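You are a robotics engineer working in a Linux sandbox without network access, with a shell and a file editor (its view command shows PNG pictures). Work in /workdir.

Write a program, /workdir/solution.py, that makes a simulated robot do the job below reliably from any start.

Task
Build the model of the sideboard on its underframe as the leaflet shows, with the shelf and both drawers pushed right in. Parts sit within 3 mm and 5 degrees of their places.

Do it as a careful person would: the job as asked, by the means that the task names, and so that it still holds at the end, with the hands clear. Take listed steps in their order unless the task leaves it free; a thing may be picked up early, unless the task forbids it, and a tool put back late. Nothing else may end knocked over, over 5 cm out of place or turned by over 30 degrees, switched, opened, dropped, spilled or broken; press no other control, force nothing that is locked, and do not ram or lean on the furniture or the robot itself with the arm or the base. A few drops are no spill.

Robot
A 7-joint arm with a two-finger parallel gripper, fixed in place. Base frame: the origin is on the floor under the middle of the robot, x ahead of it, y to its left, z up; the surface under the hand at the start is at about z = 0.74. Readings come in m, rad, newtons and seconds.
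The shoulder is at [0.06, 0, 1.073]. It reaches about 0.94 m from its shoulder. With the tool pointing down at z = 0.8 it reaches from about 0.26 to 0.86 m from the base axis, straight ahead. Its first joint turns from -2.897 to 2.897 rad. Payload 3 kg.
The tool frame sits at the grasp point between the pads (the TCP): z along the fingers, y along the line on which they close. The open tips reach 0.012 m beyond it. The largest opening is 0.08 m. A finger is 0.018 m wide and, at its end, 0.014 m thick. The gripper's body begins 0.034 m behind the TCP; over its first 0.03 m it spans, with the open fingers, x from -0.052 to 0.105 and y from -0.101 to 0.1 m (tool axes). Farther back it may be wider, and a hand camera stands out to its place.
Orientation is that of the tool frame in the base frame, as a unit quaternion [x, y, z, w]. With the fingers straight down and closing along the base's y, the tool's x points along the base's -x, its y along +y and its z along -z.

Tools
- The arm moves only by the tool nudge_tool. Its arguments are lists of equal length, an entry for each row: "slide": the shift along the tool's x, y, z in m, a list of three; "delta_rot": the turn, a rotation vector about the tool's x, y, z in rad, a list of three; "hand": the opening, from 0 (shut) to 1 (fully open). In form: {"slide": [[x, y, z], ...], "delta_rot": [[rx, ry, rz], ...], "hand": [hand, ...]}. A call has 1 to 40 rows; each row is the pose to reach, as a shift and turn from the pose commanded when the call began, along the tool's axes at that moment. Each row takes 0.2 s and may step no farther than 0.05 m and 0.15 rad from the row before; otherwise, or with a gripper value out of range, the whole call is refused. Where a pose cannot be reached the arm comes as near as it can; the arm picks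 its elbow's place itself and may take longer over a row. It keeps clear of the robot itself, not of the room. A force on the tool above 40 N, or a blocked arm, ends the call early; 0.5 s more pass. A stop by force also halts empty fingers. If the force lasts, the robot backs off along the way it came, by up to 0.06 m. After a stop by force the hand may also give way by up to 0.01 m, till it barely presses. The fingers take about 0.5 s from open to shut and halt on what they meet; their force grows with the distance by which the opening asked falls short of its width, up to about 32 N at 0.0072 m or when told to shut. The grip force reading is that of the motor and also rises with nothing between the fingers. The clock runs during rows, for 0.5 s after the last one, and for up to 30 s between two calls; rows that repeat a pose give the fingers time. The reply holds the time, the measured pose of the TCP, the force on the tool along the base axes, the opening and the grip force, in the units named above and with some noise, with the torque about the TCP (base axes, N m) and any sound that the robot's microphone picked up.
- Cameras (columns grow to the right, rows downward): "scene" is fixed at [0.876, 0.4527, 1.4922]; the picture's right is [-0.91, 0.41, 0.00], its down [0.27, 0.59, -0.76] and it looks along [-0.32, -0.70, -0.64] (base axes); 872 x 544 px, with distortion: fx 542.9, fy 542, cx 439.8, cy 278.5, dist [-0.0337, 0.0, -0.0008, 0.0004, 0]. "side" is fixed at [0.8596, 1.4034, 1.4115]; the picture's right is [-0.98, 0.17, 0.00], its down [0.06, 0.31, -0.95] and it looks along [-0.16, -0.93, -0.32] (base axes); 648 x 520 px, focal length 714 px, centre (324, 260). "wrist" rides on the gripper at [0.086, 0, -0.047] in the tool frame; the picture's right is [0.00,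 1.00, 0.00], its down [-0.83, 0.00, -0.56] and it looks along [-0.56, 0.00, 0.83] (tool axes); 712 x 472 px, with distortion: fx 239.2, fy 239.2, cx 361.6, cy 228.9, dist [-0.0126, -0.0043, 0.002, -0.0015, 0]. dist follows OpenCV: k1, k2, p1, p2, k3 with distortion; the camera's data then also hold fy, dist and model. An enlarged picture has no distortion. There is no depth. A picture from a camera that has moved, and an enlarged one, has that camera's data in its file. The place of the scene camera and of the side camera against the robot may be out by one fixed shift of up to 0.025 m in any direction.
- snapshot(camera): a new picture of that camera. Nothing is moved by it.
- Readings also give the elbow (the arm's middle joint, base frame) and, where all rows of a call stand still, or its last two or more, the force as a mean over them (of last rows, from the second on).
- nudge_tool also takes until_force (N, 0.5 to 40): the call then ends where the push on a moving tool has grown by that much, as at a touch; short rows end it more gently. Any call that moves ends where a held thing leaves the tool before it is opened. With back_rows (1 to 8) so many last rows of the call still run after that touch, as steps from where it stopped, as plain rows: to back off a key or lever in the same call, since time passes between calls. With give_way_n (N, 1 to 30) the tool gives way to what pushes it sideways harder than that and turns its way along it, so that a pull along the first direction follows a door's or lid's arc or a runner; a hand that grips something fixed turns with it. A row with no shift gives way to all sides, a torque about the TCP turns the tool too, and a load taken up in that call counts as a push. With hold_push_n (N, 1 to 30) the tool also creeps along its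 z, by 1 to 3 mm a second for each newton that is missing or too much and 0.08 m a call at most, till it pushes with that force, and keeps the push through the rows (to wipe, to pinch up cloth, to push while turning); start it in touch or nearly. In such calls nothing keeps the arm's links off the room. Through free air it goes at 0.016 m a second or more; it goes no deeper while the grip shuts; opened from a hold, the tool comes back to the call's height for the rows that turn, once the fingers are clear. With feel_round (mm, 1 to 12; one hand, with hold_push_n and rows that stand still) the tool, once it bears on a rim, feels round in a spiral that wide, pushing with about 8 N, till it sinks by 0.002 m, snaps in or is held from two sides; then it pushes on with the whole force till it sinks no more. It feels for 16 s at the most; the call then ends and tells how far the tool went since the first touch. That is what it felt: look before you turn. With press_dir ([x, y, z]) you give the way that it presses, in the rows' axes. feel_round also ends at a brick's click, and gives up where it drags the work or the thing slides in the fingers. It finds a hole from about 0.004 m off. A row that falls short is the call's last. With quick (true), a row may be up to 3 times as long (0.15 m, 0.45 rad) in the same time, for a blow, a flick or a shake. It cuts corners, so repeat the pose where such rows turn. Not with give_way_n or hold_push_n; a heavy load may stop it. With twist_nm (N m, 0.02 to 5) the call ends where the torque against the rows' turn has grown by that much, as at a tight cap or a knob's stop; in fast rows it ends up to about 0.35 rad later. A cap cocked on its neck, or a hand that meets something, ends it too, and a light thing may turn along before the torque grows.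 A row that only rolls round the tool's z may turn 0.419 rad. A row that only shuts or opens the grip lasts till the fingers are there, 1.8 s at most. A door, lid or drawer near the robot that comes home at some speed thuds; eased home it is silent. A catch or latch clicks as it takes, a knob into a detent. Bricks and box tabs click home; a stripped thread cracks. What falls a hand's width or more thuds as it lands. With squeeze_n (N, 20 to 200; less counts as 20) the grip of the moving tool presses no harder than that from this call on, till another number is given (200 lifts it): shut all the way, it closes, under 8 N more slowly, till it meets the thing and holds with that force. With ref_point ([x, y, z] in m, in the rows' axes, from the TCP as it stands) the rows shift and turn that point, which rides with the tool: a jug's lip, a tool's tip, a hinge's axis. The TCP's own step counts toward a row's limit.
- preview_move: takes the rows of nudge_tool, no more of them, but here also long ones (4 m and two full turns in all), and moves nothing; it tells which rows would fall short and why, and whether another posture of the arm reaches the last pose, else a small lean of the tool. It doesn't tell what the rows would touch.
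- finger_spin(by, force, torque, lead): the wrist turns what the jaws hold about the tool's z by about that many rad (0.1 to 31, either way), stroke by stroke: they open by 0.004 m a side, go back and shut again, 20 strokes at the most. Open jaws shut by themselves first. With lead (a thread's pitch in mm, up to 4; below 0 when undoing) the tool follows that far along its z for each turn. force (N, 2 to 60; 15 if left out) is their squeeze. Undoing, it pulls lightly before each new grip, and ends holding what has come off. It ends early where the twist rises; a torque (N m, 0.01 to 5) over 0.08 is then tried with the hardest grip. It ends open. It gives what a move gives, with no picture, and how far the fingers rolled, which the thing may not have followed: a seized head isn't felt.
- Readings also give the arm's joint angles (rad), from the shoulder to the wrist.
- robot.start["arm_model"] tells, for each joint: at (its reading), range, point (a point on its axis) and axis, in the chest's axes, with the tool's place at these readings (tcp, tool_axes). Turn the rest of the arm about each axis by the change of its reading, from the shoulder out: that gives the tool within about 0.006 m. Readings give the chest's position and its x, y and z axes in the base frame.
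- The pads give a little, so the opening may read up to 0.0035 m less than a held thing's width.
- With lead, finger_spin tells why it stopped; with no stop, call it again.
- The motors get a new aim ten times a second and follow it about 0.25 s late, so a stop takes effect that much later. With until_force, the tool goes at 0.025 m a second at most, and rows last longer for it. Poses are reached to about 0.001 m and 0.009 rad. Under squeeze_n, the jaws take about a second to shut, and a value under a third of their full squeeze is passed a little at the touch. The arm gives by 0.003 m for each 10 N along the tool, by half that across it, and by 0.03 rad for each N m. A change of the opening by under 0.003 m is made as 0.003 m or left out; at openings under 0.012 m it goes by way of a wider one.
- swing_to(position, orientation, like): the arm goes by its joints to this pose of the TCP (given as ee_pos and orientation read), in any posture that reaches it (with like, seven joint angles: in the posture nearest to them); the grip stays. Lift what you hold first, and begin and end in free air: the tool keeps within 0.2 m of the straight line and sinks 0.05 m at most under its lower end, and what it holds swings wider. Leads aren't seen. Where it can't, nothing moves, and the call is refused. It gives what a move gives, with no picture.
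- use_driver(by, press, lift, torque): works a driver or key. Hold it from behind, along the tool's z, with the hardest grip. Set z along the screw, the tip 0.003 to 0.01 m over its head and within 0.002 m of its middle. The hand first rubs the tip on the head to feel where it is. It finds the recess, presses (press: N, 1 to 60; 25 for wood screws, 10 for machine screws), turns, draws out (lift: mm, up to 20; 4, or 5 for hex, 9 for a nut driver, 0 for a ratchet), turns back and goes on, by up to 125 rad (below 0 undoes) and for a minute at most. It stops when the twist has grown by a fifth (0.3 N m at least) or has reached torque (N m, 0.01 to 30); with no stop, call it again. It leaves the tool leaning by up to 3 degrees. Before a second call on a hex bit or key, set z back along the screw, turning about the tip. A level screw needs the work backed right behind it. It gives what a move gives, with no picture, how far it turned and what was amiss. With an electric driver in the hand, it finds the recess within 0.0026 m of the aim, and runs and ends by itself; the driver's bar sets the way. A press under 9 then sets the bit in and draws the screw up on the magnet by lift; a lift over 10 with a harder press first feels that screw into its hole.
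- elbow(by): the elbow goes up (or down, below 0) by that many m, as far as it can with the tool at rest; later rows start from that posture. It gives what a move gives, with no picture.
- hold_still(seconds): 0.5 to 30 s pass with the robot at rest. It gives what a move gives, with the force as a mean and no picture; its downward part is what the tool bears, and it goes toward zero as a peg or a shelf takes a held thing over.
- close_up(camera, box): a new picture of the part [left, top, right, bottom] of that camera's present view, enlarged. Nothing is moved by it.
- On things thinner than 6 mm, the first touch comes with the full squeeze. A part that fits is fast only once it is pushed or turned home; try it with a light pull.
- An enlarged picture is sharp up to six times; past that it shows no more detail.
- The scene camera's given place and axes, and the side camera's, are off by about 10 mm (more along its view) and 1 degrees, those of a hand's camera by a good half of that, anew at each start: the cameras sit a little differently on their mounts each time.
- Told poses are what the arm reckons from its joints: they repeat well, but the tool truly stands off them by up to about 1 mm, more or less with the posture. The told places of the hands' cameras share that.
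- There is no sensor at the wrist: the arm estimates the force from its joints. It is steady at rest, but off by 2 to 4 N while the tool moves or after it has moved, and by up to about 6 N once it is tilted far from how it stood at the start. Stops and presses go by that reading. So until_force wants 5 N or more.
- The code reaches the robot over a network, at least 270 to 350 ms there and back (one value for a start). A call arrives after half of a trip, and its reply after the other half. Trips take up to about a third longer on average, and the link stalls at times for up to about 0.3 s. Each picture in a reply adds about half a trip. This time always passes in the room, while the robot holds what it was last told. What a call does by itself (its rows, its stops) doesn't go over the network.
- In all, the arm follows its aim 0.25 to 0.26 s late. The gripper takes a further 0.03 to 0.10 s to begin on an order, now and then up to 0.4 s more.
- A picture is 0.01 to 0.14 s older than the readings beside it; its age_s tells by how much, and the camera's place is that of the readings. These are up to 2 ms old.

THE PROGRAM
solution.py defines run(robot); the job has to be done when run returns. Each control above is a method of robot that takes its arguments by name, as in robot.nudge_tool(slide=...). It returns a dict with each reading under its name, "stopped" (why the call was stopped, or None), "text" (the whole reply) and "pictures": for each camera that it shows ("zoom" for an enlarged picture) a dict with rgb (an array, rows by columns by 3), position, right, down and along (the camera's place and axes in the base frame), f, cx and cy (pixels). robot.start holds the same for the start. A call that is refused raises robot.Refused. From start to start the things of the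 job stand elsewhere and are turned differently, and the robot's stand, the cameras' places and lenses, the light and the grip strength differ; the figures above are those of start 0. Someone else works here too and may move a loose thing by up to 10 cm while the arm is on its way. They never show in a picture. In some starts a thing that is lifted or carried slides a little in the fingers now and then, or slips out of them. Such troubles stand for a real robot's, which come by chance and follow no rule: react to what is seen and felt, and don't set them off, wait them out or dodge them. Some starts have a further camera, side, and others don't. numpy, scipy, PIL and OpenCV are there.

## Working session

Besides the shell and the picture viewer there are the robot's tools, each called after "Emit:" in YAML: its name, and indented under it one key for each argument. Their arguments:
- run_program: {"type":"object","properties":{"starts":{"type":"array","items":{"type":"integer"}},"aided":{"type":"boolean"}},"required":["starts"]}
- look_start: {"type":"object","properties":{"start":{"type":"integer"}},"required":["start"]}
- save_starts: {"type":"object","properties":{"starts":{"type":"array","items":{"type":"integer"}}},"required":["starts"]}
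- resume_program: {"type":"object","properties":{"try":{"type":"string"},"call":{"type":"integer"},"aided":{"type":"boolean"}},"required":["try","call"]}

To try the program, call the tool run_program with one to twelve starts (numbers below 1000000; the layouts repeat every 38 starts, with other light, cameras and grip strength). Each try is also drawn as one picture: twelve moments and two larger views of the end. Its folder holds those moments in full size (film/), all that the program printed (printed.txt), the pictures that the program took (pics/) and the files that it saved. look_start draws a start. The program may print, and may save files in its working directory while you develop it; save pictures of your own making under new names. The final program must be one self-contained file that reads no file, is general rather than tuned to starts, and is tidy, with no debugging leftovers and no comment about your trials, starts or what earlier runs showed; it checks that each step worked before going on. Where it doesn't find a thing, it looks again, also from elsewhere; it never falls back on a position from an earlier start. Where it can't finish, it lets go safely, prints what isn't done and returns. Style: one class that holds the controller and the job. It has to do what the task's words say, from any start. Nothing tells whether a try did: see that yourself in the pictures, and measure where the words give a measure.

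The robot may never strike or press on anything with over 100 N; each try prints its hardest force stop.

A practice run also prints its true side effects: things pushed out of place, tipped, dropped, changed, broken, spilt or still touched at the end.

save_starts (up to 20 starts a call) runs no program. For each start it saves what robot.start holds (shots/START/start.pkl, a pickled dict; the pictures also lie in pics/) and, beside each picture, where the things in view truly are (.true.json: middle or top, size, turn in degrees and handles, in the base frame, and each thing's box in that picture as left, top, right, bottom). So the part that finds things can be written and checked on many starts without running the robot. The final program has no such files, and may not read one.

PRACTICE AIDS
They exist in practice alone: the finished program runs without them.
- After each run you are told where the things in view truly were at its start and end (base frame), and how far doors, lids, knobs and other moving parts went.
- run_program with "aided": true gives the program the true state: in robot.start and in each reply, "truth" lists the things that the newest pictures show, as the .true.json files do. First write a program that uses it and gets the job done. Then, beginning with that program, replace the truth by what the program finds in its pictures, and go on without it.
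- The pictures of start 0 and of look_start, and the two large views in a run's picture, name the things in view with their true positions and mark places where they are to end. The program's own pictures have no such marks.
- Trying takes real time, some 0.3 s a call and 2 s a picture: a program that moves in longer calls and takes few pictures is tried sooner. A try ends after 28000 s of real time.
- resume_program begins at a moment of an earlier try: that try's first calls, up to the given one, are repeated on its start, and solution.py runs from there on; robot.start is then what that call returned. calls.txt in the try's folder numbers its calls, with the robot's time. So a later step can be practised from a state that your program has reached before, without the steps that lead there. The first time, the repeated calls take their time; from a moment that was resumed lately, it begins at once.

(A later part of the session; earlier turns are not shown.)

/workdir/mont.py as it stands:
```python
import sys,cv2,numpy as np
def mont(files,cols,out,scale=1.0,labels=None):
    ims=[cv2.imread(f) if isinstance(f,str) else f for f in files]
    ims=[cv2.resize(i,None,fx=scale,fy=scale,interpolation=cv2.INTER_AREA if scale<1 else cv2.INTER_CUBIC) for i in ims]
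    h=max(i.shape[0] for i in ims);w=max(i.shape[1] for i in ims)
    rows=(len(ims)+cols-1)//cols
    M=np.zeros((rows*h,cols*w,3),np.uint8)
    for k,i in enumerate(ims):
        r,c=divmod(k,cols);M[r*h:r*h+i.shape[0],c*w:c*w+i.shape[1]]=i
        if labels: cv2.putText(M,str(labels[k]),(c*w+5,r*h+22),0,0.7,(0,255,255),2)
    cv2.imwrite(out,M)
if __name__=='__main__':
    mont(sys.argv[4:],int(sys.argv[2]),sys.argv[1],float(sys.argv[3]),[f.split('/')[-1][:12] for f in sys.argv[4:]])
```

Emit:
run_program:
  starts: [0,2,6,1]

```text
start 0: the program ran to its end; ended at 582 s after 304 calls; force stops 0; side effects: model back is still touched; picture: runs/018_start0/film.png
truly, at the start (base frame, m): model underframe middle [0.464, -0.271, 0.762], turned 49.0 degrees; bottom board middle [0.548, -0.023, 0.746], turned -136.0 degrees; top board middle [0.483, 0.018, 0.746], turned -137.0 degrees; bottom board middle [0.23, -0.359, 0.746], turned 48.0 degrees; top board middle [0.189, -0.275, 0.746], turned -132.0 degrees; upright middle [0.835, -0.076, 0.801], turned 156.0 degrees; upright middle [0.867, -0.09, 0.801], turned 156.0 degrees; grooved upright middle [0.771, -0.048, 0.801], turned 156.0 degrees; grooved upright middle [0.803, -0.062, 0.801], turned 156.0 degrees; upright middle [0.899, -0.105, 0.801], turned 156.0 degrees; wide back panel middle [0.269, -0.612, 0.795], turned -157.0 degrees; narrow back panel middle [0.282, -0.644, 0.795], turned -157.0 degrees; narrow back panel middle [0.296, -0.676, 0.795], turned -157.0 degrees; wide back panel middle [0.31, -0.708, 0.795], turned -157.0 degrees; striped model door middle [0.241, -0.547, 0.795], turned -157.0 degrees; striped model door middle [0.255, -0.58, 0.795], turned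 -157.0 degrees
truly, at the end (base frame, m): model underframe middle [0.465, -0.274, 0.762], turned 49.0 degrees; bottom board middle [0.448, -0.259, 0.781], turned -131.0 degrees; top board middle [0.483, 0.018, 0.746], turned -137.0 degrees; bottom board middle [0.482, -0.289, 0.781], turned 49.0 degrees; top board middle [0.189, -0.275, 0.746], turned -132.0 degrees; upright middle [0.517, -0.215, 0.83], turned 48.0 degrees; upright middle [0.573, -0.151, 0.83], turned -131.0 degrees; grooved upright middle [0.466, -0.274, 0.83], turned -132.0 degrees; grooved upright middle [0.414, -0.333, 0.83], turned 49.0 degrees; upright middle [0.358, -0.397, 0.83], turned 49.0 degrees; wide back panel middle [0.573, -0.209, 0.828], turned 49.0 degrees; narrow back panel middle [0.274, -0.609, 0.833], turned 23.0 degrees; narrow back panel middle [0.296, -0.676, 0.795], turned -157.0 degrees; wide back panel middle [0.31, -0.708, 0.795], turned -157.0 degrees; striped model door middle [0.241, -0.547, 0.795], turned -157.0 degrees; striped model door middle [0.255, -0.58, 0.795], turned -157.0 degrees
Stopped: the narrow panel doesn't go into its rack. Not done: back panel, back panel, back panel, door, door, back top board, front top board, shelf, lower drawer, upper drawer.

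start 2: the program ran to its end; ended at 742 s after 391 calls; force stops 0; side effects: none; picture: runs/018_start2/film.png
truly, at the start (base frame, m): model underframe middle [0.648, 0.061, 0.762], turned -114.0 degrees; bottom board middle [0.472, 0.245, 0.745], turned 85.0 degrees; top board middle [0.376, 0.231, 0.746], turned -94.0 degrees; bottom board middle [0.459, -0.133, 0.746], turned 92.0 degrees; top board middle [0.376, -0.153, 0.746], turned -87.0 degrees; upright middle [0.688, 0.419, 0.801], turned 179.0 degrees; upright middle [0.723, 0.418, 0.801], turned 179.0 degrees; grooved upright middle [0.618, 0.421, 0.801], turned 179.0 degrees; grooved upright middle [0.653, 0.42, 0.801], turned 179.0 degrees; upright middle [0.758, 0.418, 0.801], turned 179.0 degrees; wide back panel middle [0.721, -0.312, 0.795], turned -98.0 degrees; narrow back panel middle [0.756, -0.318, 0.795], turned -98.0 degrees; narrow back panel middle [0.79, -0.323, 0.795], turned -98.0 degrees; wide back panel middle [0.825, -0.328, 0.795], turned -98.0 degrees; striped model door middle [0.652, -0.302, 0.795], turned -98.0 degrees; striped model door middle [0.687, -0.307, 0.795], turned -98.0 degrees
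truly, at the end (base frame, m): model underframe middle [0.65, 0.061, 0.762], turned -115.0 degrees; bottom board middle [0.629, 0.071, 0.781], turned -115.0 degrees; top board middle [0.376, 0.231, 0.746], turned -94.0 degrees; bottom board middle [0.67, 0.052, 0.781], turned 65.0 degrees; top board middle [0.376, -0.153, 0.746], turned -87.0 degrees; upright middle [0.683, 0.132, 0.83], turned 66.0 degrees; upright middle [0.719, 0.209, 0.83], turned 65.0 degrees; grooved upright middle [0.65, 0.062, 0.83], turned -115.0 degrees; grooved upright middle [0.616, -0.009, 0.83], turned 65.0 degrees; upright middle [0.58, -0.086, 0.83], turned -115.0 degrees; wide back panel middle [0.736, 0.155, 0.828], turned 65.0 degrees; narrow back panel middle [0.701, 0.08, 0.828], turned 65.0 degrees; narrow back panel middle [0.668, 0.01, 0.828], turned 65.0 degrees; wide back panel middle [0.634, -0.065, 0.828], turned -115.0 degrees; striped model door middle [0.666, 0.187, 0.828], turned -115.0 degrees; striped model door middle [0.562, -0.03, 0.828], turned -115.0 degrees
Stopped: the underframe was not found again. Not done: door, back top board, front top board, shelf, lower drawer, upper drawer.

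start 6: the program ran to its end; ended at 120 s after 46 calls; force stops 0; side effects: none; picture: runs/018_start6/film.png
truly, at the start (base frame, m): model underframe middle [0.435, -0.483, 0.762], turned 66.0 degrees; bottom board middle [0.456, -0.206, 0.746], turned -140.0 degrees; top board middle [0.368, -0.159, 0.746], turned -138.0 degrees; bottom board middle [0.144, -0.518, 0.746], turned 45.0 degrees; top board middle [0.108, -0.44, 0.746], turned -129.0 degrees; upright middle [0.733, -0.238, 0.801], turned 122.0 degrees; upright middle [0.751, -0.268, 0.801], turned 122.0 degrees; grooved upright middle [0.696, -0.179, 0.801], turned 122.0 degrees; grooved upright middle [0.714, -0.208, 0.801], turned 122.0 degrees; upright middle [0.77, -0.298, 0.801], turned 122.0 degrees; wide back panel middle [0.129, -0.77, 0.795], turned -151.0 degrees; narrow back panel middle [0.146, -0.801, 0.795], turned -151.0 degrees; narrow back panel middle [0.163, -0.832, 0.795], turned -151.0 degrees; wide back panel middle [0.18, -0.862, 0.795], turned -151.0 degrees; striped model door middle [0.096, -0.709, 0.795], turned -151.0 degrees; striped model door middle [0.112, -0.74, 0.795], turned -151.0 degrees
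truly, at the end (base frame, m): model underframe middle [0.435, -0.484, 0.762], turned 66.0 degrees; bottom board middle [0.456, -0.493, 0.781], turned 66.0 degrees; top board middle [0.368, -0.159, 0.746], turned -138.0 degrees; bottom board middle [0.31, -0.471, 0.746], turned -88.0 degrees; top board middle [0.108, -0.44, 0.746], turned -129.0 degrees; upright middle [0.733, -0.238, 0.801], turned 122.0 degrees; upright middle [0.751, -0.268, 0.801], turned 122.0 degrees; grooved upright middle [0.696, -0.179, 0.801], turned 122.0 degrees; grooved upright middle [0.714, -0.208, 0.801], turned 122.0 degrees; upright middle [0.77, -0.298, 0.801], turned 122.0 degrees; wide back panel middle [0.129, -0.77, 0.795], turned -151.0 degrees; narrow back panel middle [0.146, -0.801, 0.795], turned -151.0 degrees; narrow back panel middle [0.163, -0.832, 0.795], turned -151.0 degrees; wide back panel middle [0.18, -0.862, 0.795], turned -151.0 degrees; striped model door middle [0.096, -0.709, 0.795], turned -151.0 degrees; striped model door middle [0.112, -0.74, 0.795], turned -151.0 degrees
Stopped: the bottom board slipped out of the fingers. Not done: front bottom board, grooved upright, grooved upright, upright, upright, upright, back panel, back panel, back panel, back panel, door, door, back top board, front top board, shelf, lower drawer, upper drawer.

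start 1: the program ran to its end; ended at 276 s after 141 calls; force stops 0; side effects: none; picture: runs/018_start1/film.png
truly, at the start (base frame, m): model underframe middle [0.552, -0.007, 0.762], turned -87.0 degrees; bottom board middle [0.41, 0.226, 0.746], turned -92.0 degrees; top board middle [0.34, 0.195, 0.746], turned -90.0 degrees; bottom board middle [0.42, -0.233, 0.746], turned 86.0 degrees; top board middle [0.315, -0.184, 0.745], turned 83.0 degrees; upright middle [0.555, 0.395, 0.801], turned 174.0 degrees; upright middle [0.59, 0.391, 0.801], turned 174.0 degrees; grooved upright middle [0.485, 0.402, 0.801], turned 174.0 degrees; grooved upright middle [0.52, 0.398, 0.801], turned 174.0 degrees; upright middle [0.625, 0.388, 0.801], turned 174.0 degrees; wide back panel middle [0.603, -0.383, 0.795], turned -101.0 degrees; narrow back panel middle [0.637, -0.389, 0.795], turned -101.0 degrees; narrow back panel middle [0.672, -0.396, 0.795], turned -101.0 degrees; wide back panel middle [0.706, -0.403, 0.795], turned -101.0 degrees; striped model door middle [0.534, -0.37, 0.795], turned -101.0 degrees; striped model door middle [0.568, -0.376, 0.795], turned -101.0 degrees
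truly, at the end (base frame, m): model underframe middle [0.554, -0.008, 0.762], turned -87.0 degrees; bottom board middle [0.532, -0.009, 0.781], turned -87.0 degrees; top board middle [0.34, 0.195, 0.746], turned -90.0 degrees; bottom board middle [0.577, -0.007, 0.781], turned 93.0 degrees; top board middle [0.315, -0.184, 0.745], turned 83.0 degrees; upright middle [0.55, 0.07, 0.83], turned 93.0 degrees; upright middle [0.546, 0.155, 0.83], turned 93.0 degrees; grooved upright middle [0.555, -0.008, 0.83], turned -87.0 degrees; grooved upright middle [0.558, -0.086, 0.83], turned 93.0 degrees; upright middle [0.659, -0.056, 0.743], turned 128.0 degrees; wide back panel middle [0.603, -0.383, 0.795], turned -101.0 degrees; narrow back panel middle [0.637, -0.389, 0.795], turned -101.0 degrees; narrow back panel middle [0.672, -0.396, 0.795], turned -101.0 degrees; wide back panel middle [0.706, -0.403, 0.795], turned -101.0 degrees; striped model door middle [0.534, -0.37, 0.795], turned -101.0 degrees; striped model door middle [0.568, -0.376, 0.795], turned -101.0 degrees
Stopped: the upright slipped out of the fingers. Not done: upright, back panel, back panel, back panel, back panel, door, door, back top board, front top board, shelf, lower drawer, upper drawer.
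```

```bash
cd /workdir; for s in 0 2 6 1; do echo "== $s"; grep -E "STEP|TAP|LEFT|SITS|MOUNT|MISS|END" runs/018_start$s/log.txt | cut -c1-110 | sed -e 's/^ *//' | paste -sd'|' | sed -e 's/|STEP/\nSTEP/g' | sed -e 's/TAP [a-z ]*rim/T/g; s/MOUNT [a-z ]*effort/e/g; s/SITS [a-z ]*off/off/g' | cut -c1-420; done; tail -12 runs/018_start6/log.txt | cut -c1-330; tail -12 runs/018_start1/log.txt | cut -c1-330
```

```text
== 0
STEP 0 back bottom board|e 0.05 polar [-1.13  0.4   0.75 -1.17  0.   -0.  ]|T 8.0 at 0.0 0.0 left 0.2|T 8.0 at 1.3 0.0 left 1.2|T 8.0 at 0.0 1.3 left -2.7|LEFT 0.7|off 0.2 sup 0.92
STEP 1 front bottom board|e 0.07 polar [-0.05  0.49  0.76  0.81  0.    0.  ]|T 8.0 at 0.0 0.0 left -2.8|LEFT -0.0|off 1.8 sup 0.92
STEP 2 grooved upright|e 0.50 polar [-0.07  0.71  0.83  1.21  0.   -0.  ]|T 10.5 at 0.0 0.0 left -2.7|LEFT -0.1|off 1.0 sup 0.82
STEP 3 grooved upright|e 0.50 polar [-0.08  0.75  0.83  1.23 -0.    0.  ]|T 10.5 at 0.0 0.0 left -3.0|LEFT -0.1|off 0.8 sup 0.78
STEP 4 upright|e 0.50 polar [-0.1   0.78  0.83  1.25 -0.    0.  ]|T 10.5 at 0.0 0.0 left -2.5|LEFT 0.5|off 0.8 sup 0.76
STEP 5 upright|e 2.58 polar [-0.11  0.81  0.83  1.26  0.   -0.  ]|T 22.0 at 0.0 0.0 left -2.5|LEFT 0.4|e 0.04 polar [-0.07  0.71  0.83  1.22 -0.    0.  ]|T 10.5 at 0.0 0.0 left -2.6|LEFT 0.2|off 1.4 sup 0.74
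STEP 6 upright|e 5.01 polar [-0.12  0.85  0.83  1.27  0.    0.  ]|T 22.0 at 0.0 0.0 left -2.7|LEFT 0.1|e 0.04 polar [-0.07  0.71  0.83  1.22  0.    0.  ]|T 10.5 at 0.0 0.0 left -2.8|LEFT 0.7|off 0.7 sup 0.80
STEP 7 back panel|e 0.12 polar [-1.24  0.65  0.83 -1.5  -0.   -0.  ]|T 92.0 at 0.0 0.0 left -2.1|T 6.0 at 0.0 0.0 left -2.4|LEFT -2.7|off 3.8 sup 0.90|e 0.09 polar [-0.39  0.56  0.86  1.24  0.01  0.03]|T 92.0 at 0.0 0.0 left -2.5|T 6.0 at 0.0 0.0 left -2.7|LEFT 0.2|off 0.6 sup 0.93
STEP 8 back panel|e 0.13 polar [-1.24  0.68  0.83 -1.5  -0.    0.  ]|T 92.0 at 0.0 0.0 left -2.8|T 6.0 at 0.0 0.0 left -3.3|LEFT 2.2|T 92.0 at 0.0 0.0 left -3.0|T 6.0 at 0.0 0.0 left -2.9|LEFT 2.9|T 92.0 at 0.0 0.0 left -3.0|T 6.0 at 0.0 0.0 left -3.4|LEFT 2.9|T 22.0 at 0.0 0.0 left -2.5|LEFT 2.4|T 22.0 at 0.0 0.0 left -3.2|LEFT 2.4|T 22.0 at 0.0 0.0 left -2.4|LEFT 2.2|END real 1101
== 2
STEP 0 back bottom board|e 0.08 polar [-0.32  0.42  0.75  1.93  0.   -0.  ]|T 8.0 at 0.0 0.0 left 0.6|T 8.0 at 1.3 0.0 left -2.0|LEFT 1.7|T 8.0 at 0.0 0.0 left 1.2|T 8.0 at 1.3 0.0 left -2.6|LEFT 0.6|off 0.3 sup 0.95
STEP 1 front bottom board|e 0.06 polar [ 0.54  0.48  0.76  0.94 -0.   -0.  ]|T 8.0 at 0.0 0.0 left -2.1|LEFT 1.1|off 1.2 sup 0.95
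STEP 2 grooved upright|e 0.49 polar [ 0.65  0.7   0.83  0.9   0.   -0.  ]|T 10.5 at 0.0 0.0 left -2.8|LEFT 0.4|off 0.6 sup 0.82
STEP 3 grooved upright|e 0.49 polar [ 0.62  0.73  0.83  0.93 -0.   -0.  ]|T 10.5 at 0.0 0.0 left -2.9|LEFT 0.6|off 0.7 sup 0.78
STEP 4 upright|e 0.49 polar [ 0.59  0.75  0.83  0.96 -0.   -0.  ]|T 10.5 at 0.0 0.0 left -3.1|LEFT 0.1|off 0.6 sup 0.73
STEP 5 upright|e 0.49 polar [ 0.57  0.78  0.83  0.98 -0.   -0.  ]|T 10.5 at 0.0 0.0 left -3.2|LEFT 0.4|off 0.6 sup 0.72
STEP 6 upright|e 2.26 polar [ 0.54  0.81  0.83  1.01  0.   -0.  ]|T 22.0 at 0.0 0.0 left -2.8|LEFT -0.6|e 0.03 polar [ 0.65  0.7   0.83  0.9   0.   -0.  ]|T 10.5 at 0.0 0.0 left -2.8|LEFT -0.4|off 0.5 sup 0.72
STEP 7 back panel|e 0.12 polar [-0.44  0.73  0.83 -1.28 -0.   -0.  ]|T 92.0 at 0.0 0.0 left -3.4|T 6.0 at 0.0 0.0 left -2.6|LEFT -1.0|off 0.3 sup 0.95
STEP 8 back panel|e 0.12 polar [-0.43  0.76  0.83 -1.29 -0.   -0.  ]|T 92.0 at 0.0 0.0 left -2.9|T 6.0 at 0.0 0.0 left -2.1|LEFT -15.3|off 0.3 sup 0.95
STEP 9 back panel|e 1.16 polar [-0.42  0.8   0.83 -1.3  -0.    0.  ]|T 92.0 at 0.0 0.0 left -3.0|T 6.0 at 0.0 0.0 left -3.6|LEFT -15.5|off 0.3 sup 0.99
STEP 10 back panel|e 3.89 polar [-0.4   0.83  0.83 -1.31 -0.    0.  ]|T 22.0 at 0.0 0.0 left -3.5|LEFT -0.2|e 0.12 polar [-0.44  0.73  0.83 -1.28 -0.    0.  ]|T 92.0 at 0.0 0.0 left -2.9|T 6.0 at 0.0 0.0 left -2.5|LEFT -14.7|off 0.4 sup 0.98
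STEP 11 door|e 0.14 polar [-0.47  0.66  0.83  1.9   0.   -0.  ]|T 92.0 at 0.0 0.0 left -2.5|T 6.0 at 0.0 0.0 left -2.5|LEFT 1.9|T 92.0 at 0.0 0.0 left -2.4|T 6.0 at 0.0 0.0 left -2.9|LEFT 1.7|T 92.0 at 0.0 0.0 left -2.5|T 6.0 at 0.0 0.0 left -3.0|LEFT 1.7|T 22.0 at 0.0 0.0 left -2.9|LEFT 0.3|e 0.12 polar [-0.47  0.66  0.83 -1.25  0.   -0.  ]|T 92.0 at 0.0 0.0 left -2.8|T 6.0 at 0.0 0.0 left -2.6|LEFT -0.5|off 0.4 sup
STEP 12 door|e 0.06 polar [-0.46  0.7   0.83  1.88  0.    0.  ]|T 92.0 at 0.0 0.0 left -2.8|T 6.0 at 0.0 0.0 left -2.7|LEFT 1.4|off 2.3 sup 0.77|e 0.10 polar [-0.06  0.5   0.86  1.19  0.01  0.01]|END real 1341
== 6
STEP 0 back bottom board|e 0.09 polar [-0.48  0.45  0.75  1.18  0.   -0.  ]|T 8.0 at 0.0 0.0 left -2.5|LEFT 0.6|off 0.7 sup 0.93
STEP 1 front bottom board|e 0.10 polar [-1.41  0.53  0.76  2.2   0.   -0.  ]|END real 223
== 1
STEP 0 back bottom board|e 0.08 polar [-0.57  0.43  0.75 -1.07  0.   -0.  ]|T 8.0 at 0.0 0.0 left 0.6|T 8.0 at 1.3 0.0 left 0.4|T 8.0 at 0.0 1.3 left -2.4|LEFT 1.0|off 0.3 sup 0.91
STEP 1 front bottom board|e 0.09 polar [ 0.57  0.42  0.76  0.96  0.   -0.  ]|T 8.0 at 0.0 0.0 left -3.0|LEFT 0.0|off 1.6 sup 0.90
STEP 2 grooved upright|e 0.48 polar [ 0.75  0.59  0.83  0.71  0.   -0.  ]|T 10.5 at 0.0 0.0 left -2.6|LEFT -0.0|off 1.1 sup 0.77
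STEP 3 grooved upright|e 0.49 polar [ 0.71  0.61  0.83  0.76 -0.   -0.  ]|T 10.5 at 0.0 0.0 left -2.8|LEFT 0.2|off 0.8 sup 0.76
STEP 4 upright|e 0.49 polar [ 0.67  0.63  0.83  0.8  -0.    0.  ]|T 10.5 at 0.0 0.0 left -3.1|LEFT -0.1|off 1.1 sup 0.67
STEP 5 upright|e 0.49 polar [ 0.63  0.66  0.83  0.84 -0.    0.  ]|T 10.5 at 0.0 0.0 left -2.8|LEFT 0.2|off 0.7 sup 0.73
STEP 6 upright|e 0.09 polar [ 0.6   0.69  0.83  0.87 -0.    0.  ]|END real 527
MOUNT bottom board effort 0.10 polar [-1.41  0.53  0.76  2.2   0.   -0.  ]
  38 t106 send n23  err [0.17 -0.44 -0.33 | -1.7 0.7 3.1] F[-0.6, -0.4, -1.1] T[-0.09, -0.06, 0.02] w52.2  
  39 look f239 off [-0.20 -0.20 -0.38 | -0.6 -1.4 1.3]
     measure bottom board+ sup 0.93 n538 d [-0.58 0.05 0.16 | -0.1 0.4 -1.1] doubt [0.09 0.04 0.14 1.97 1.06 0.48]
  40 t108 send n4  err [-0.07 0.66 0.27 | 3.2 -1.2 2.4] F[-0.4, -1.0, 0.0] T[-0.02, 0.13, 0.03] w52.2  
  41 t109 send n4 {'until_force': 9} err [0.73 0.26 0.21 | 3.2 -1.2 2.4] F[-0.4, -1.2, 0.7] T[0.07, -0.1, 0.02] w52.2  
  42 t111 send n1  err [-0.11 -0.45 0.10 | 3.0 -1.2 2.2] F[-0.35, -1.13, 0.8] T[0.08, -0.01, 0.09] w43.8  
  43 t113 send n6  err [0.19 0.15 0.50 | 3.0 -1.2 2.2] F[-0.1, -0.8, -1.2] T[0.02, -0.13, 0.0] w43.8  
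  44 look f239 off [-0.26 -0.17 0.20 | -1.1 1.2 1.5]
     kept 0.72 [-0.95 -0.20 1.37 | -0.3 -5.4 -0.9]
     hold sup 0.85 n487 d(tool) [1.12 0.17 0.38 | -1.1 -2.2 1.3] doubt [0.02 0.04 0.04 1.37 0.33 0.44]
END real 223
 133 t261 send n13  err [-0.38 0.13 0.03 | 3.3 -0.7 -0.3] F[-0.5, 0.0, 1.0] T[-0.01, -0.03, 0.11] w16.5  
 134 look f504 off [0.33 -0.03 -0.34 | -0.5 -1.3 -2.5]
     measure upright rack+ sup 0.77 n1098 d [0.23 -0.03 -0.16 | 0.4 0.0 0.7] doubt [0.03 0.03 0.05 0.59 0.35 0.29]
     measure upright sup 0.65 n242 d [-0.15 0.01 -0.02 | -1.3 1.5 -0.6] doubt [0.05 0.16 0.18 1.37 0.64 0.97]
 135 t263 send n3  err [0.18 -0.03 -0.21 | 4.0 -2.3 -0.5] F[0.3, 0.2, 0.0] T[-0.29, 0.1, 0.24] w16.5  
 136 t266 send n13 {'until_force': 9} err [0.08 0.17 0.31 | 4.0 -2.3 -0.5] F[0.4, 0.4, 0.4] T[-0.13, 0.02, 0.34] w16.5  
 137 t268 send n1  err [0.07 0.16 0.40 | 3.8 -2.2 -0.4] F[0.43, 0.16, 0.6] T[-0.12, -0.03, 0.37] w6.5  
 138 t270 send n6  err [-0.13 -0.24 -0.00 | 3.8 -2.2 -0.4] F[1.1, 0.5, -2.8] T[-0.08, 0.07, 0.19] w5.7  
 139 look f239 off [0.26 0.26 0.16 | -0.4 -1.3 -2.4]
     kept 0.42 [0.47 -0.05 0.60 | 5.0 -1.3 1.9]
     hold sup 0.72 n216 d(tool) [0.30 0.03 25.76 | 5.6 -14.8 1.9] doubt [0.11 0.05 0.08 0.89 1.2  1.14]
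END real 527
```

```bash
cd /workdir && tail -3 runs/018_start6/calls.txt | cut -c1-400; tail -3 runs/018_start1/calls.txt | cut -c1-400; for s in 0 2 6 1; do echo "== $s"; grep -A1 -E "kept" runs/018_start$s/log.txt | grep -B1 -E "hold sup" | grep -v '^--' | paste - - | awk '{ if ($0 ~ /./) print }' | sed -e 's/  */ /g' | python3 -c "
import sys,re
for l in sys.stdin:
    m=re.search(r'kept (\S+).*hold sup (\S+) n(\d+) d\(tool\) \[(.*?)\]',l); v=[float(x) for x in m[4].replace('|','').split()]
    if max(map(abs,v[:3]))>1.5 or abs(v[4])>15: print(m[1],m[2],m[3],v)
"; done; ls runs/018_start1/pics | tail -5; ls runs/018_start1/film
```

```text
44 113.3 s snapshot
45 119.0 s nudge_tool
46 119.3 s close_up
139 270.1 s snapshot
140 274.9 s nudge_tool
141 275.2 s close_up
== 0
0.39 0.73 245 [1.94, 0.22, 0.82, -1.1, -17.4, 0.2]
0.33 0.50 108 [0.39, 0.59, 4.98, 0.8, 55.4, -0.4]
0.30 0.51 108 [4.38, 0.26, 0.72, -0.4, 19.9, -0.1]
0.37 0.55 105 [5.15, -0.62, -1.75, 0.4, 11.3, -0.9]
0.72 0.87 103 [-4.63, 0.58, 1.75, 0.4, -20.1, 1.7]
0.41 0.57 107 [4.74, -0.6, -1.84, 0.1, 22.1, -0.9]
0.72 0.88 101 [-4.66, 0.58, 1.68, 0.2, -21.9, 1.3]
0.42 0.57 105 [4.72, -0.63, -1.81, 0.6, 22.5, -0.8]
== 2
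0.73 0.73 230 [-0.57, -0.52, 0.48, 0.9, -21.3, -1.0]
0.55 0.64 81 [-0.11, 0.02, 4.19, 0.4, 66.7, -0.0]
0.46 0.63 83 [-5.76, -0.96, 18.23, 0.6, 66.0, -0.1]
0.48 0.63 83 [-6.12, -1.0, 17.8, 0.0, 69.3, -0.2]
0.43 0.57 86 [-5.06, -1.11, 17.17, 0.1, 59.8, 0.1]
0.39 0.50 80 [2.23, -0.03, 0.96, -0.5, 52.7, 0.5]
0.74 0.94 77 [-2.58, -0.01, -0.6, 0.2, -49.3, -0.0]
0.40 0.52 80 [2.27, 0.0, 0.36, -0.5, 41.7, 0.5]
0.71 0.95 78 [-2.43, 0.01, -0.28, 0.6, -40.6, -0.2]
0.41 0.49 79 [2.41, -0.02, 0.58, -0.3, 48.5, 0.4]
0.90 0.98 77 [-2.38, 0.01, -1.16, -0.7, -41.7, -0.0]
0.41 0.51 79 [0.27, -0.03, 2.0, -0.5, 27.9, 0.6]
0.48 0.62 79 [3.59, -0.13, 0.54, 1.0, 23.1, -0.2]
== 6
== 1
0.42 0.72 216 [0.3, 0.03, 25.76, 5.6, -14.8, 1.9]
161_zoom.png
167_wrist.json
167_wrist.png
169_zoom.json
169_zoom.png
00_0s.png
01_20s.png
02_33s.png
03_79s.png
04_96s.png
05_107s.png
06_129s.png
07_150s.png
08_177s.png
09_213s.png
10_238s.png
11_276s.png
```

View /workdir/runs/018_start1/film.png

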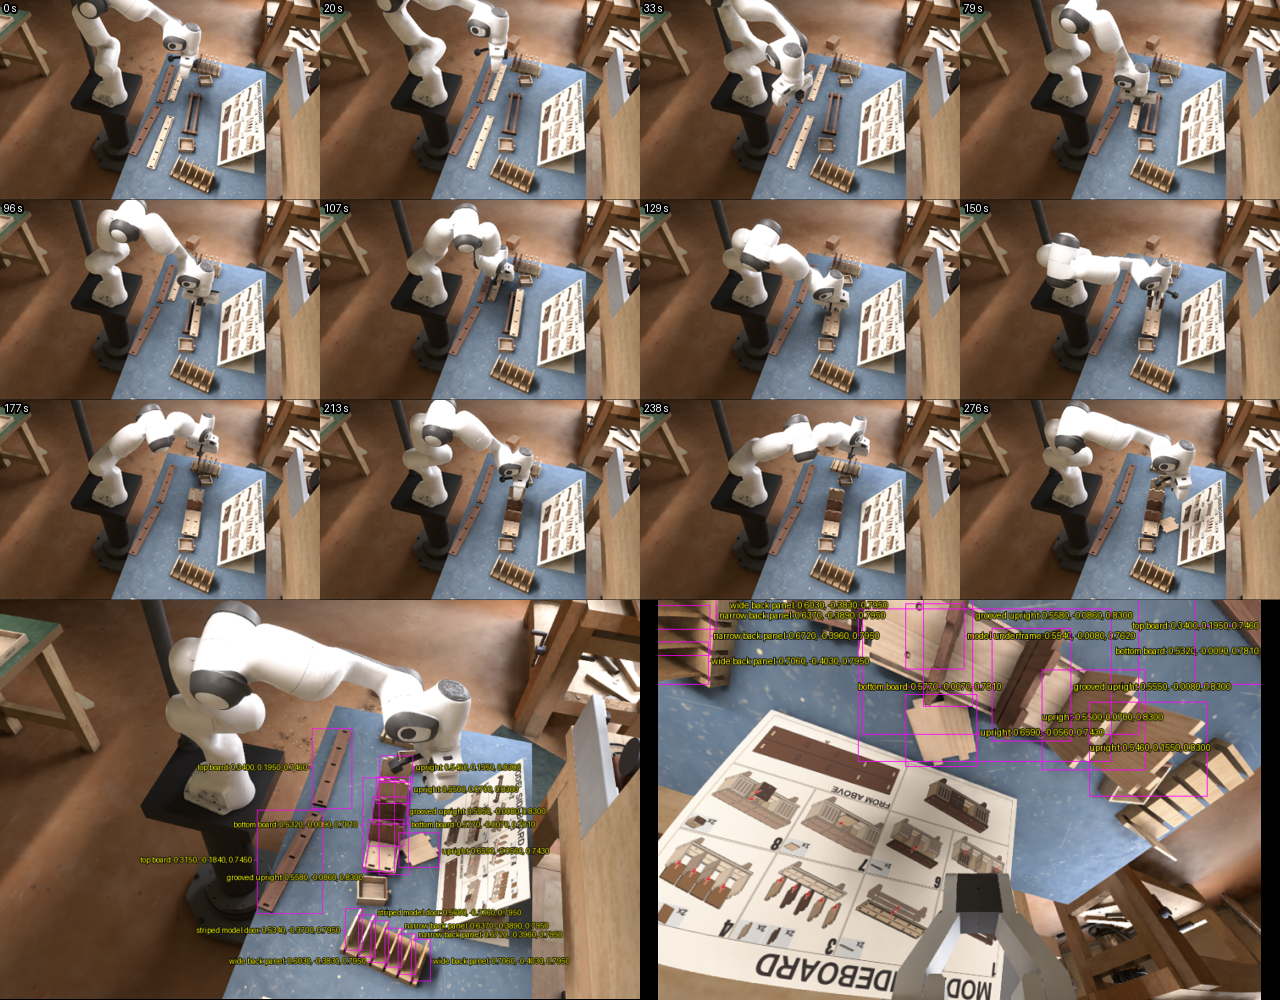

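```bash
cd /workdir && awk '/STEP 8/,/STEP 9/' runs/018_start2/log.txt | cut -c1-200; awk '/STEP 12/,/END/' runs/018_start2/log.txt | cut -c1-200 | head -50
```

```text
STEP 8 back panel
MOUNT narrow panel effort 0.12 polar [-0.43  0.76  0.83 -1.29 -0.   -0.  ]
 203 t399 send n24  err [-0.02 0.12 -0.65 | -1.9 0.0 -1.8] F[-3.2, 0.6, 0.6] T[0.01, -0.25, 0.26] w14.6  
 204 look f562 off [0.20 -0.15 0.10 | -0.8 -0.4 -0.7]
     measure panel rack+ sup 0.80 n1002 d [-0.05 0.04 -0.18 | -0.1 1.0 -0.1] doubt [0.03 0.03 0.04 0.55 0.41 0.27]
     measure narrow panel sup 0.71 n88 d [-0.06 0.06 0.00 | -0.5 0.8 -0.5] doubt [0.16 0.19 0.2  1.57 1.74 1.76]
 205 t401 send n3  err [-0.03 -0.42 -0.23 | 4.3 0.6 -1.1] F[-1.6, -1.1, -1.2] T[0.17, -0.09, 0.16] w14.6  
 206 t404 send n10 {'until_force': 9} err [0.17 -0.12 -0.48 | 4.3 0.6 -1.1] F[-2.3, 1.1, 0.0] T[-0.03, -0.16, 0.17] w14.6  
 207 t405 send n1  err [0.16 -0.11 -0.25 | 1.3 0.8 -1.1] F[-2.35, 1.05, 0.2] T[-0.02, -0.14, 0.17] w4.6  
 208 t407 send n6  err [-0.14 0.19 0.25 | 1.3 0.8 -1.1] F[-3.3, -0.8, -1.2] T[0.09, -0.38, 0.0] w4.6  
 209 look f239 off [-0.30 0.11 -0.00 | 0.8 1.7 -1.0]
     kept 0.99 [0.04 0.52 -0.10 | 0.8 1.9 0.1]
     hold sup 0.99 n68 d(tool) [0.04 0.52 -0.10 | 0.8 1.9 0.1] doubt [0.14 0.07 0.14 1.16 1.45 1.47]
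 210 t415 send n30  err [0.42 0.09 0.11 | 0.6 2.8 0.9] F[-2.3, -0.3, -1.2] T[0.14, -0.22, 0.12] w4.6 [-39.21 27.78 161.12 | -1.7 -2.7 -1569.9] 
 211 look f239 off [0.06 0.08 -0.14 | -0.3 0.9 1.3]
     kept 0.92 [0.13 0.02 0.37 | 0.3 -3.5 0.1]
     hold sup 0.92 n75 d(tool) [0.13 0.02 0.37 | 0.3 -3.5 0.1] doubt [0.14 0.06 0.14 1.15 1.45 1.41]
     measure underframe+ sup 0.83 n1165 d [-0.56 0.06 0.13 | 0.7 -0.7 -1.2] doubt [0.09 0.09 0.1  0.87 0.8  0.54]
 212 t416 send n1  err [-0.24 -0.30 0.49 | 4.6 1.4 0.4] F[-3.7, -0.3, -0.3] T[0.05, -0.27, -0.03] w4.6 [-38.95 38.62 158.49 | -5.3 0.3 -1570.5] 
 213 t418 send n3 {'until_force': 9} err [0.46 -0.10 -0.11 | 3.5 3.1 0.4] F[-3.1, 2.3, -0.6] T[-0.15, -0.18, 0.11] w4.6 [-39.29 39.02 135.89 | -4.8 -1.9 -1570.4] 
 214 t419 send n2  err [0.56 -0.10 0.59 | 3.5 3.1 0.4] F[-3.1, 2.4, -0.5] T[-0.17, -0.19, 0.12] w4.6 [-39.33 39.11 136.09 | -4.8 -1.9 -1570.4] 
 215 t421 send n4  err [0.46 -0.40 -0.01 | 3.5 3.1 0.4] F[-1.6, -0.7, -0.9] T[0.13, -0.01, 0.23] w4.6 [-39.01 39.13 129.99 | -4.8 -1.9 -1570.4] 
     TAP narrow panel rim 92.0 at 0.0 0.0 left -2.9
 216 t425 send n10 {'until_force': 9} err [0.26 -0.30 0.09 | 3.5 3.1 0.4] F[-2.4, -0.2, -0.4] T[0.11, -0.22, 0.04] w4.6 [-38.98 38.70 50.09 | -4.8 -1.9 -1570.4] 
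 217 t426 send n2  err [0.36 -0.00 -0.11 | 3.5 3.1 0.4] F[-2.5, -1.6, -0.2] T[0.21, -0.23, 0.18] w4.6 [-39.30 38.66 49.39 | -4.8 -1.9 -1570.4] 
 218 t428 send n4  err [0.36 -0.00 0.79 | 3.5 3.1 0.4] F[-2.2, 0.1, -0.5] T[-0.02, -0.14, 0.05] w4.6 [-39.30 38.65 44.79 | -4.8 -1.9 -1570.4] 
     TAP narrow panel rim 6.0 at 0.0 0.0 left -2.1
 219 t429 send n3 {'until_force': 8} err [0.46 -0.10 0.49 | 3.5 3.1 0.4] F[-2.0, 1.1, -0.2] T[-0.1, -0.09, 0.22] w4.6 [-39.25 38.77 41.79 | -4.8 -1.9 -1570.4] 
 220 look f239 off [0.08 0.15 -0.21 | 0.8 -0.4 -0.6]
     kept 0.46 [-0.02 -0.03 0.03 | 1.0 -0.4 -0.3]
     hold sup 0.63 n83 d(tool) [-5.76 -0.96 18.23 | 0.6 66.0 -0.1] doubt [0.24 0.09 0.2  1.33 1.87 1.4 ]
     LEFT -15.3
 221 t431 send n1  err [0.46 -0.10 0.49 | 3.5 3.1 0.4] F[-1.84, 1.09, 0.0] T[-0.1, -0.06, 0.21] w14.6 [-39.80 39.64 23.73 | 47.5 -53.2 -1569.5] 
 222 t433 send n6  err [0.26 -0.20 0.19 | 3.5 3.1 0.4] F[-2.7, -1.7, -1.7] T[0.25, -0.28, -0.15] w14.6  
 223 look f239 off [0.01 0.01 0.00 | 0.9 -0.5 -0.5]
     measure underframe+ sup 0.88 n1086 d [0.30 0.05 0.13 | -1.3 -0.4 1.6] doubt [0.07 0.08 0.07 0.77 0.62 0.5 ]
     measure narrow panel sup 0.95 n46 d [-0.03 0.01 -0.14 | -0.3 -2.1 -0.4] doubt [0.47 0.54 0.62 3.99 5.11 3.68]
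     SITS narrow panel off 0.3 sup 0.95
CK 223 done 9 real 799
STEP 9 back panel
STEP 12 door
MOUNT door effort 0.06 polar [-0.46  0.7   0.83  1.88  0.    0.  ]
 358 t687 send n15  err [0.40 -0.29 -0.03 | -2.6 -0.9 3.2] F[-1.5, -0.5, -0.3] T[-0.01, -0.22, 0.02] w14.6  
 359 look f563 off [0.20 -0.04 0.76 | -0.2 -2.0 1.1]
     measure panel rack+ sup 0.83 n899 d [-1.39 1.34 0.16 | 0.9 -0.7 0.0] doubt [0.03 0.03 0.05 0.73 0.42 0.31]
     measure door sup 0.68 n88 d [-0.02 0.09 -0.02 | 0.7 0.1 -0.2] doubt [0.16 0.19 0.2  1.56 1.74 1.7 ]
 360 t689 send n3  err [0.55 0.01 -0.68 | -4.0 -0.0 3.4] F[-2.2, -0.1, -0.4] T[-0.03, -0.12, 0.07] w14.6  
 361 t692 send n10 {'until_force': 9} err [0.15 -0.09 -0.08 | -4.0 -0.0 3.4] F[-3.0, -0.5, -1.9] T[-0.02, -0.28, 0.08] w14.6  
 362 t693 send n1  err [0.25 -0.19 -0.28 | -2.5 -1.6 0.4] F[-2.13, -0.94, -0.54] T[0.12, -0.25, 0.16] w4.6  
 363 t695 send n6  err [0.15 -0.29 -0.58 | -2.5 -1.6 3.2] F[-2.2, -0.2, -1.4] T[0.0, -0.11, -0.14] w4.6  
 364 look f239 off [-0.02 -0.11 -0.05 | -1.1 -0.6 0.8]
     kept 0.94 [0.32 0.53 0.24 | 2.1 0.5 0.2]
     hold sup 0.94 n70 d(tool) [0.32 0.53 0.24 | 2.1 0.5 0.2] doubt [0.14 0.07 0.14 1.16 1.41 1.46]
 365 t700 send n16  err [0.09 0.72 0.09 | 0.4 -4.2 -2.6] F[-4.0, -0.6, -0.3] T[0.13, -0.33, 0.13] w4.6 [120.11 -27.63 161.24 | 4.5 -1.1 1568.2] 
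 366 look f239 off [0.36 -0.17 -0.23 | -1.7 0.1 -2.3]
     kept 0.98 [-0.04 0.00 -0.01 | 0.0 -0.6 0.2]
     hold sup 0.98 n77 d(tool) [-0.04 0.00 -0.01 | 0.0 -0.6 0.2] doubt [0.14 0.06 0.14 1.13 1.41 1.38]
     measure underframe+ sup 0.82 n927 d [-1.58 0.35 -0.34 | 2.3 0.2 -3.4] doubt [0.15 0.14 0.14 1.12 0.92 0.81]
 367 t702 send n1  err [-0.32 -0.70 -0.19 | 1.7 -2.3 3.3] F[-1.3, -0.7, 0.3] T[0.13, -0.07, -0.07] w4.6 [122.25 -38.66 158.13 | 3.0 1.0 1574.1] 
 368 t704 send n3 {'until_force': 9} err [0.28 -0.30 0.41 | 1.7 -2.3 3.3] F[-1.3, -0.9, -1.4] T[0.09, 0.03, 0.11] w4.6 [121.67 -38.33 136.70 | 3.0 1.0 1574.1] 
 369 t705 send n2  err [0.28 -0.30 0.51 | 1.7 -2.3 3.3] F[-0.6, -0.9, -1.7] T[0.07, 0.06, 0.15] w4.6 [121.67 -38.33 136.30 | 3.0 1.0 1574.1] 
 370 t706 send n4  err [0.28 -0.50 0.01 | 2.3 0.5 0.5] F[-2.3, 0.1, -1.4] T[-0.04, -0.23, 0.07] w4.6 [121.91 -38.47 130.29 | 0.4 2.6 1571.3] 
     TAP door rim 92.0 at 0.0 0.0 left -2.8
 371 t710 send n10 {'until_force': 9} err [0.08 -0.30 -0.19 | 0.7 -0.6 3.3] F[-1.1, 0.7, -2.2] T[-0.2, 0.07, 0.32] w4.6 [122.04 -38.76 50.00 | 0.9 0.5 1574.1] 
 372 t712 send n2  err [0.08 -0.40 0.51 | 1.7 -2.3 0.5] F[-1.2, 0.6, -2.0] T[-0.2, 0.06, 0.32] w4.6 [121.99 -38.64 50.20 | 3.0 0.9 1571.3] 
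 373 t713 send n4  err [-0.22 -0.20 0.11 | 2.3 0.5 0.5] F[-1.5, 0.3, 0.7] T[-0.17, -0.13, 0.07] w4.6 [122.00 -39.23 44.30 | 0.4 2.6 1571.3] 
     TAP door rim 6.0 at 0.0 0.0 left -2.7
 374 t715 send n3 {'until_force': 8} err [0.08 -0.60 1.01 | 0.7 -0.6 3.3] F[-2.7, 0.6, 1.3] T[-0.11, -0.14, 0.05] w4.6 [122.32 -38.65 42.49 | 0.9 0.5 1574.1] 
 375 look f239 off [-0.31 0.23 0.19 | -0.2 -1.3 0.6]
     kept 0.48 [0.07 -0.14 0.03 | 1.5 0.4 -0.3]
     hold sup 0.62 n79 d(tool) [3.59 -0.13 0.54 | 1.0 23.1 -0.2] doubt [0.79 0.07 0.95 1.3  6.76 1.4 ]
     LEFT 1.4
 376 t717 send n1  err [-0.32 -0.60 -0.29 | 1.7 -2.3 3.3] F[-3.11, -0.05, -0.13] T[0.1, -0.08, 0.17] w14.6 [127.79 -38.70 40.66 | -14.3 -18.0 1574.2] 
 377 t719 send n6  err [0.48 -0.50 0.31 | 1.7 -2.3 3.3] F[-2.0, -0.6, -0.7] T[0.04, -0.06, -0.04] w14.6  
 378 look f239 off [0.08 0.35 -0.00 | -0.9 0.2 0.7]
     measure underframe+ sup 0.60 n1257 d [-2.86 -0.52 -1.36 | -1.4 0.0 -0.5] doubt [0.11 0.11 0.1  0.96 0.66 0.5 ]
     measure door sup 0.77 n84 d [0.20 -0.67 -0.58 | 4.1 16.2 -4.9] doubt [0.23 0.53 0.61 3.94 2.78 3.16]
     SITS door off 2.3 sup 0.77
MOUNT door effort 0.10 polar [-0.06  0.5   0.86  1.19  0.01  0.01]
 379 t721 send n3  err [0.35 -0.21 -0.00 | 0.4 -1.5 0.9] F[-1.7, 0.5, -1.5] T[-0.04, -0.08, 0.07] w14.6  
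 380 look f493 off [0.12 -0.06 -0.00 | 0.9 0.4 0.7]
     measure underframe+ sup 0.33 n1391 d [-2.91 4.87 0.19 | 3.9 3.4 15.2] doubt [0.11 0.06 0.08 0.64 0.63 0.35]
 381 t725 send n13  err [1.00 -1.54 0.44 | 3.9 0.8 -0.7] F[-3.1, 0.08, -0.64] T[-0.01, -0.28, -0.04] w14.6  
 382 look f239 off [-0.19 -0.07 0.01 | 1.0 0.6 -0.5]
 383 t728 send n8  err [1.45 -0.84 0.61 | -1.5 6.1 -2.4] F[-2.0, -0.7, -1.4] T[0.06, -0.26, 0.04] w14.6  
 384 look f239 off [-0.13 -0.18 -0.05 | -1.1 -1.2 -1.2]
 385 t732 send n5  err [0.96 -0.71 0.34 | -1.5 2.4 -2.4] F[-2.4, -0.1, -0.3] T[0.01, -0.19, -0.13] w14.6  
 386 look f239 off [-0.26 -0.14 -0.03 | -1.5 -0.2 -1.5]
 387 t736 send n9  err [0.59 -1.23 -0.06 | 2.0 0.1 0.3] F[-1.9, -0.5, -0.4] T[0.09, -0.03, 0.02] w14.6  
 388 look f239 off [0.03 0.13 0.24 | 0.1 -0.1 0.5]
```

```bash
cd /workdir && python3 mont.py v/a.png 2 1.1 runs/018_start2/fit0{211,220,366,375,378,380}.jpg
```

```text
(no output)
```

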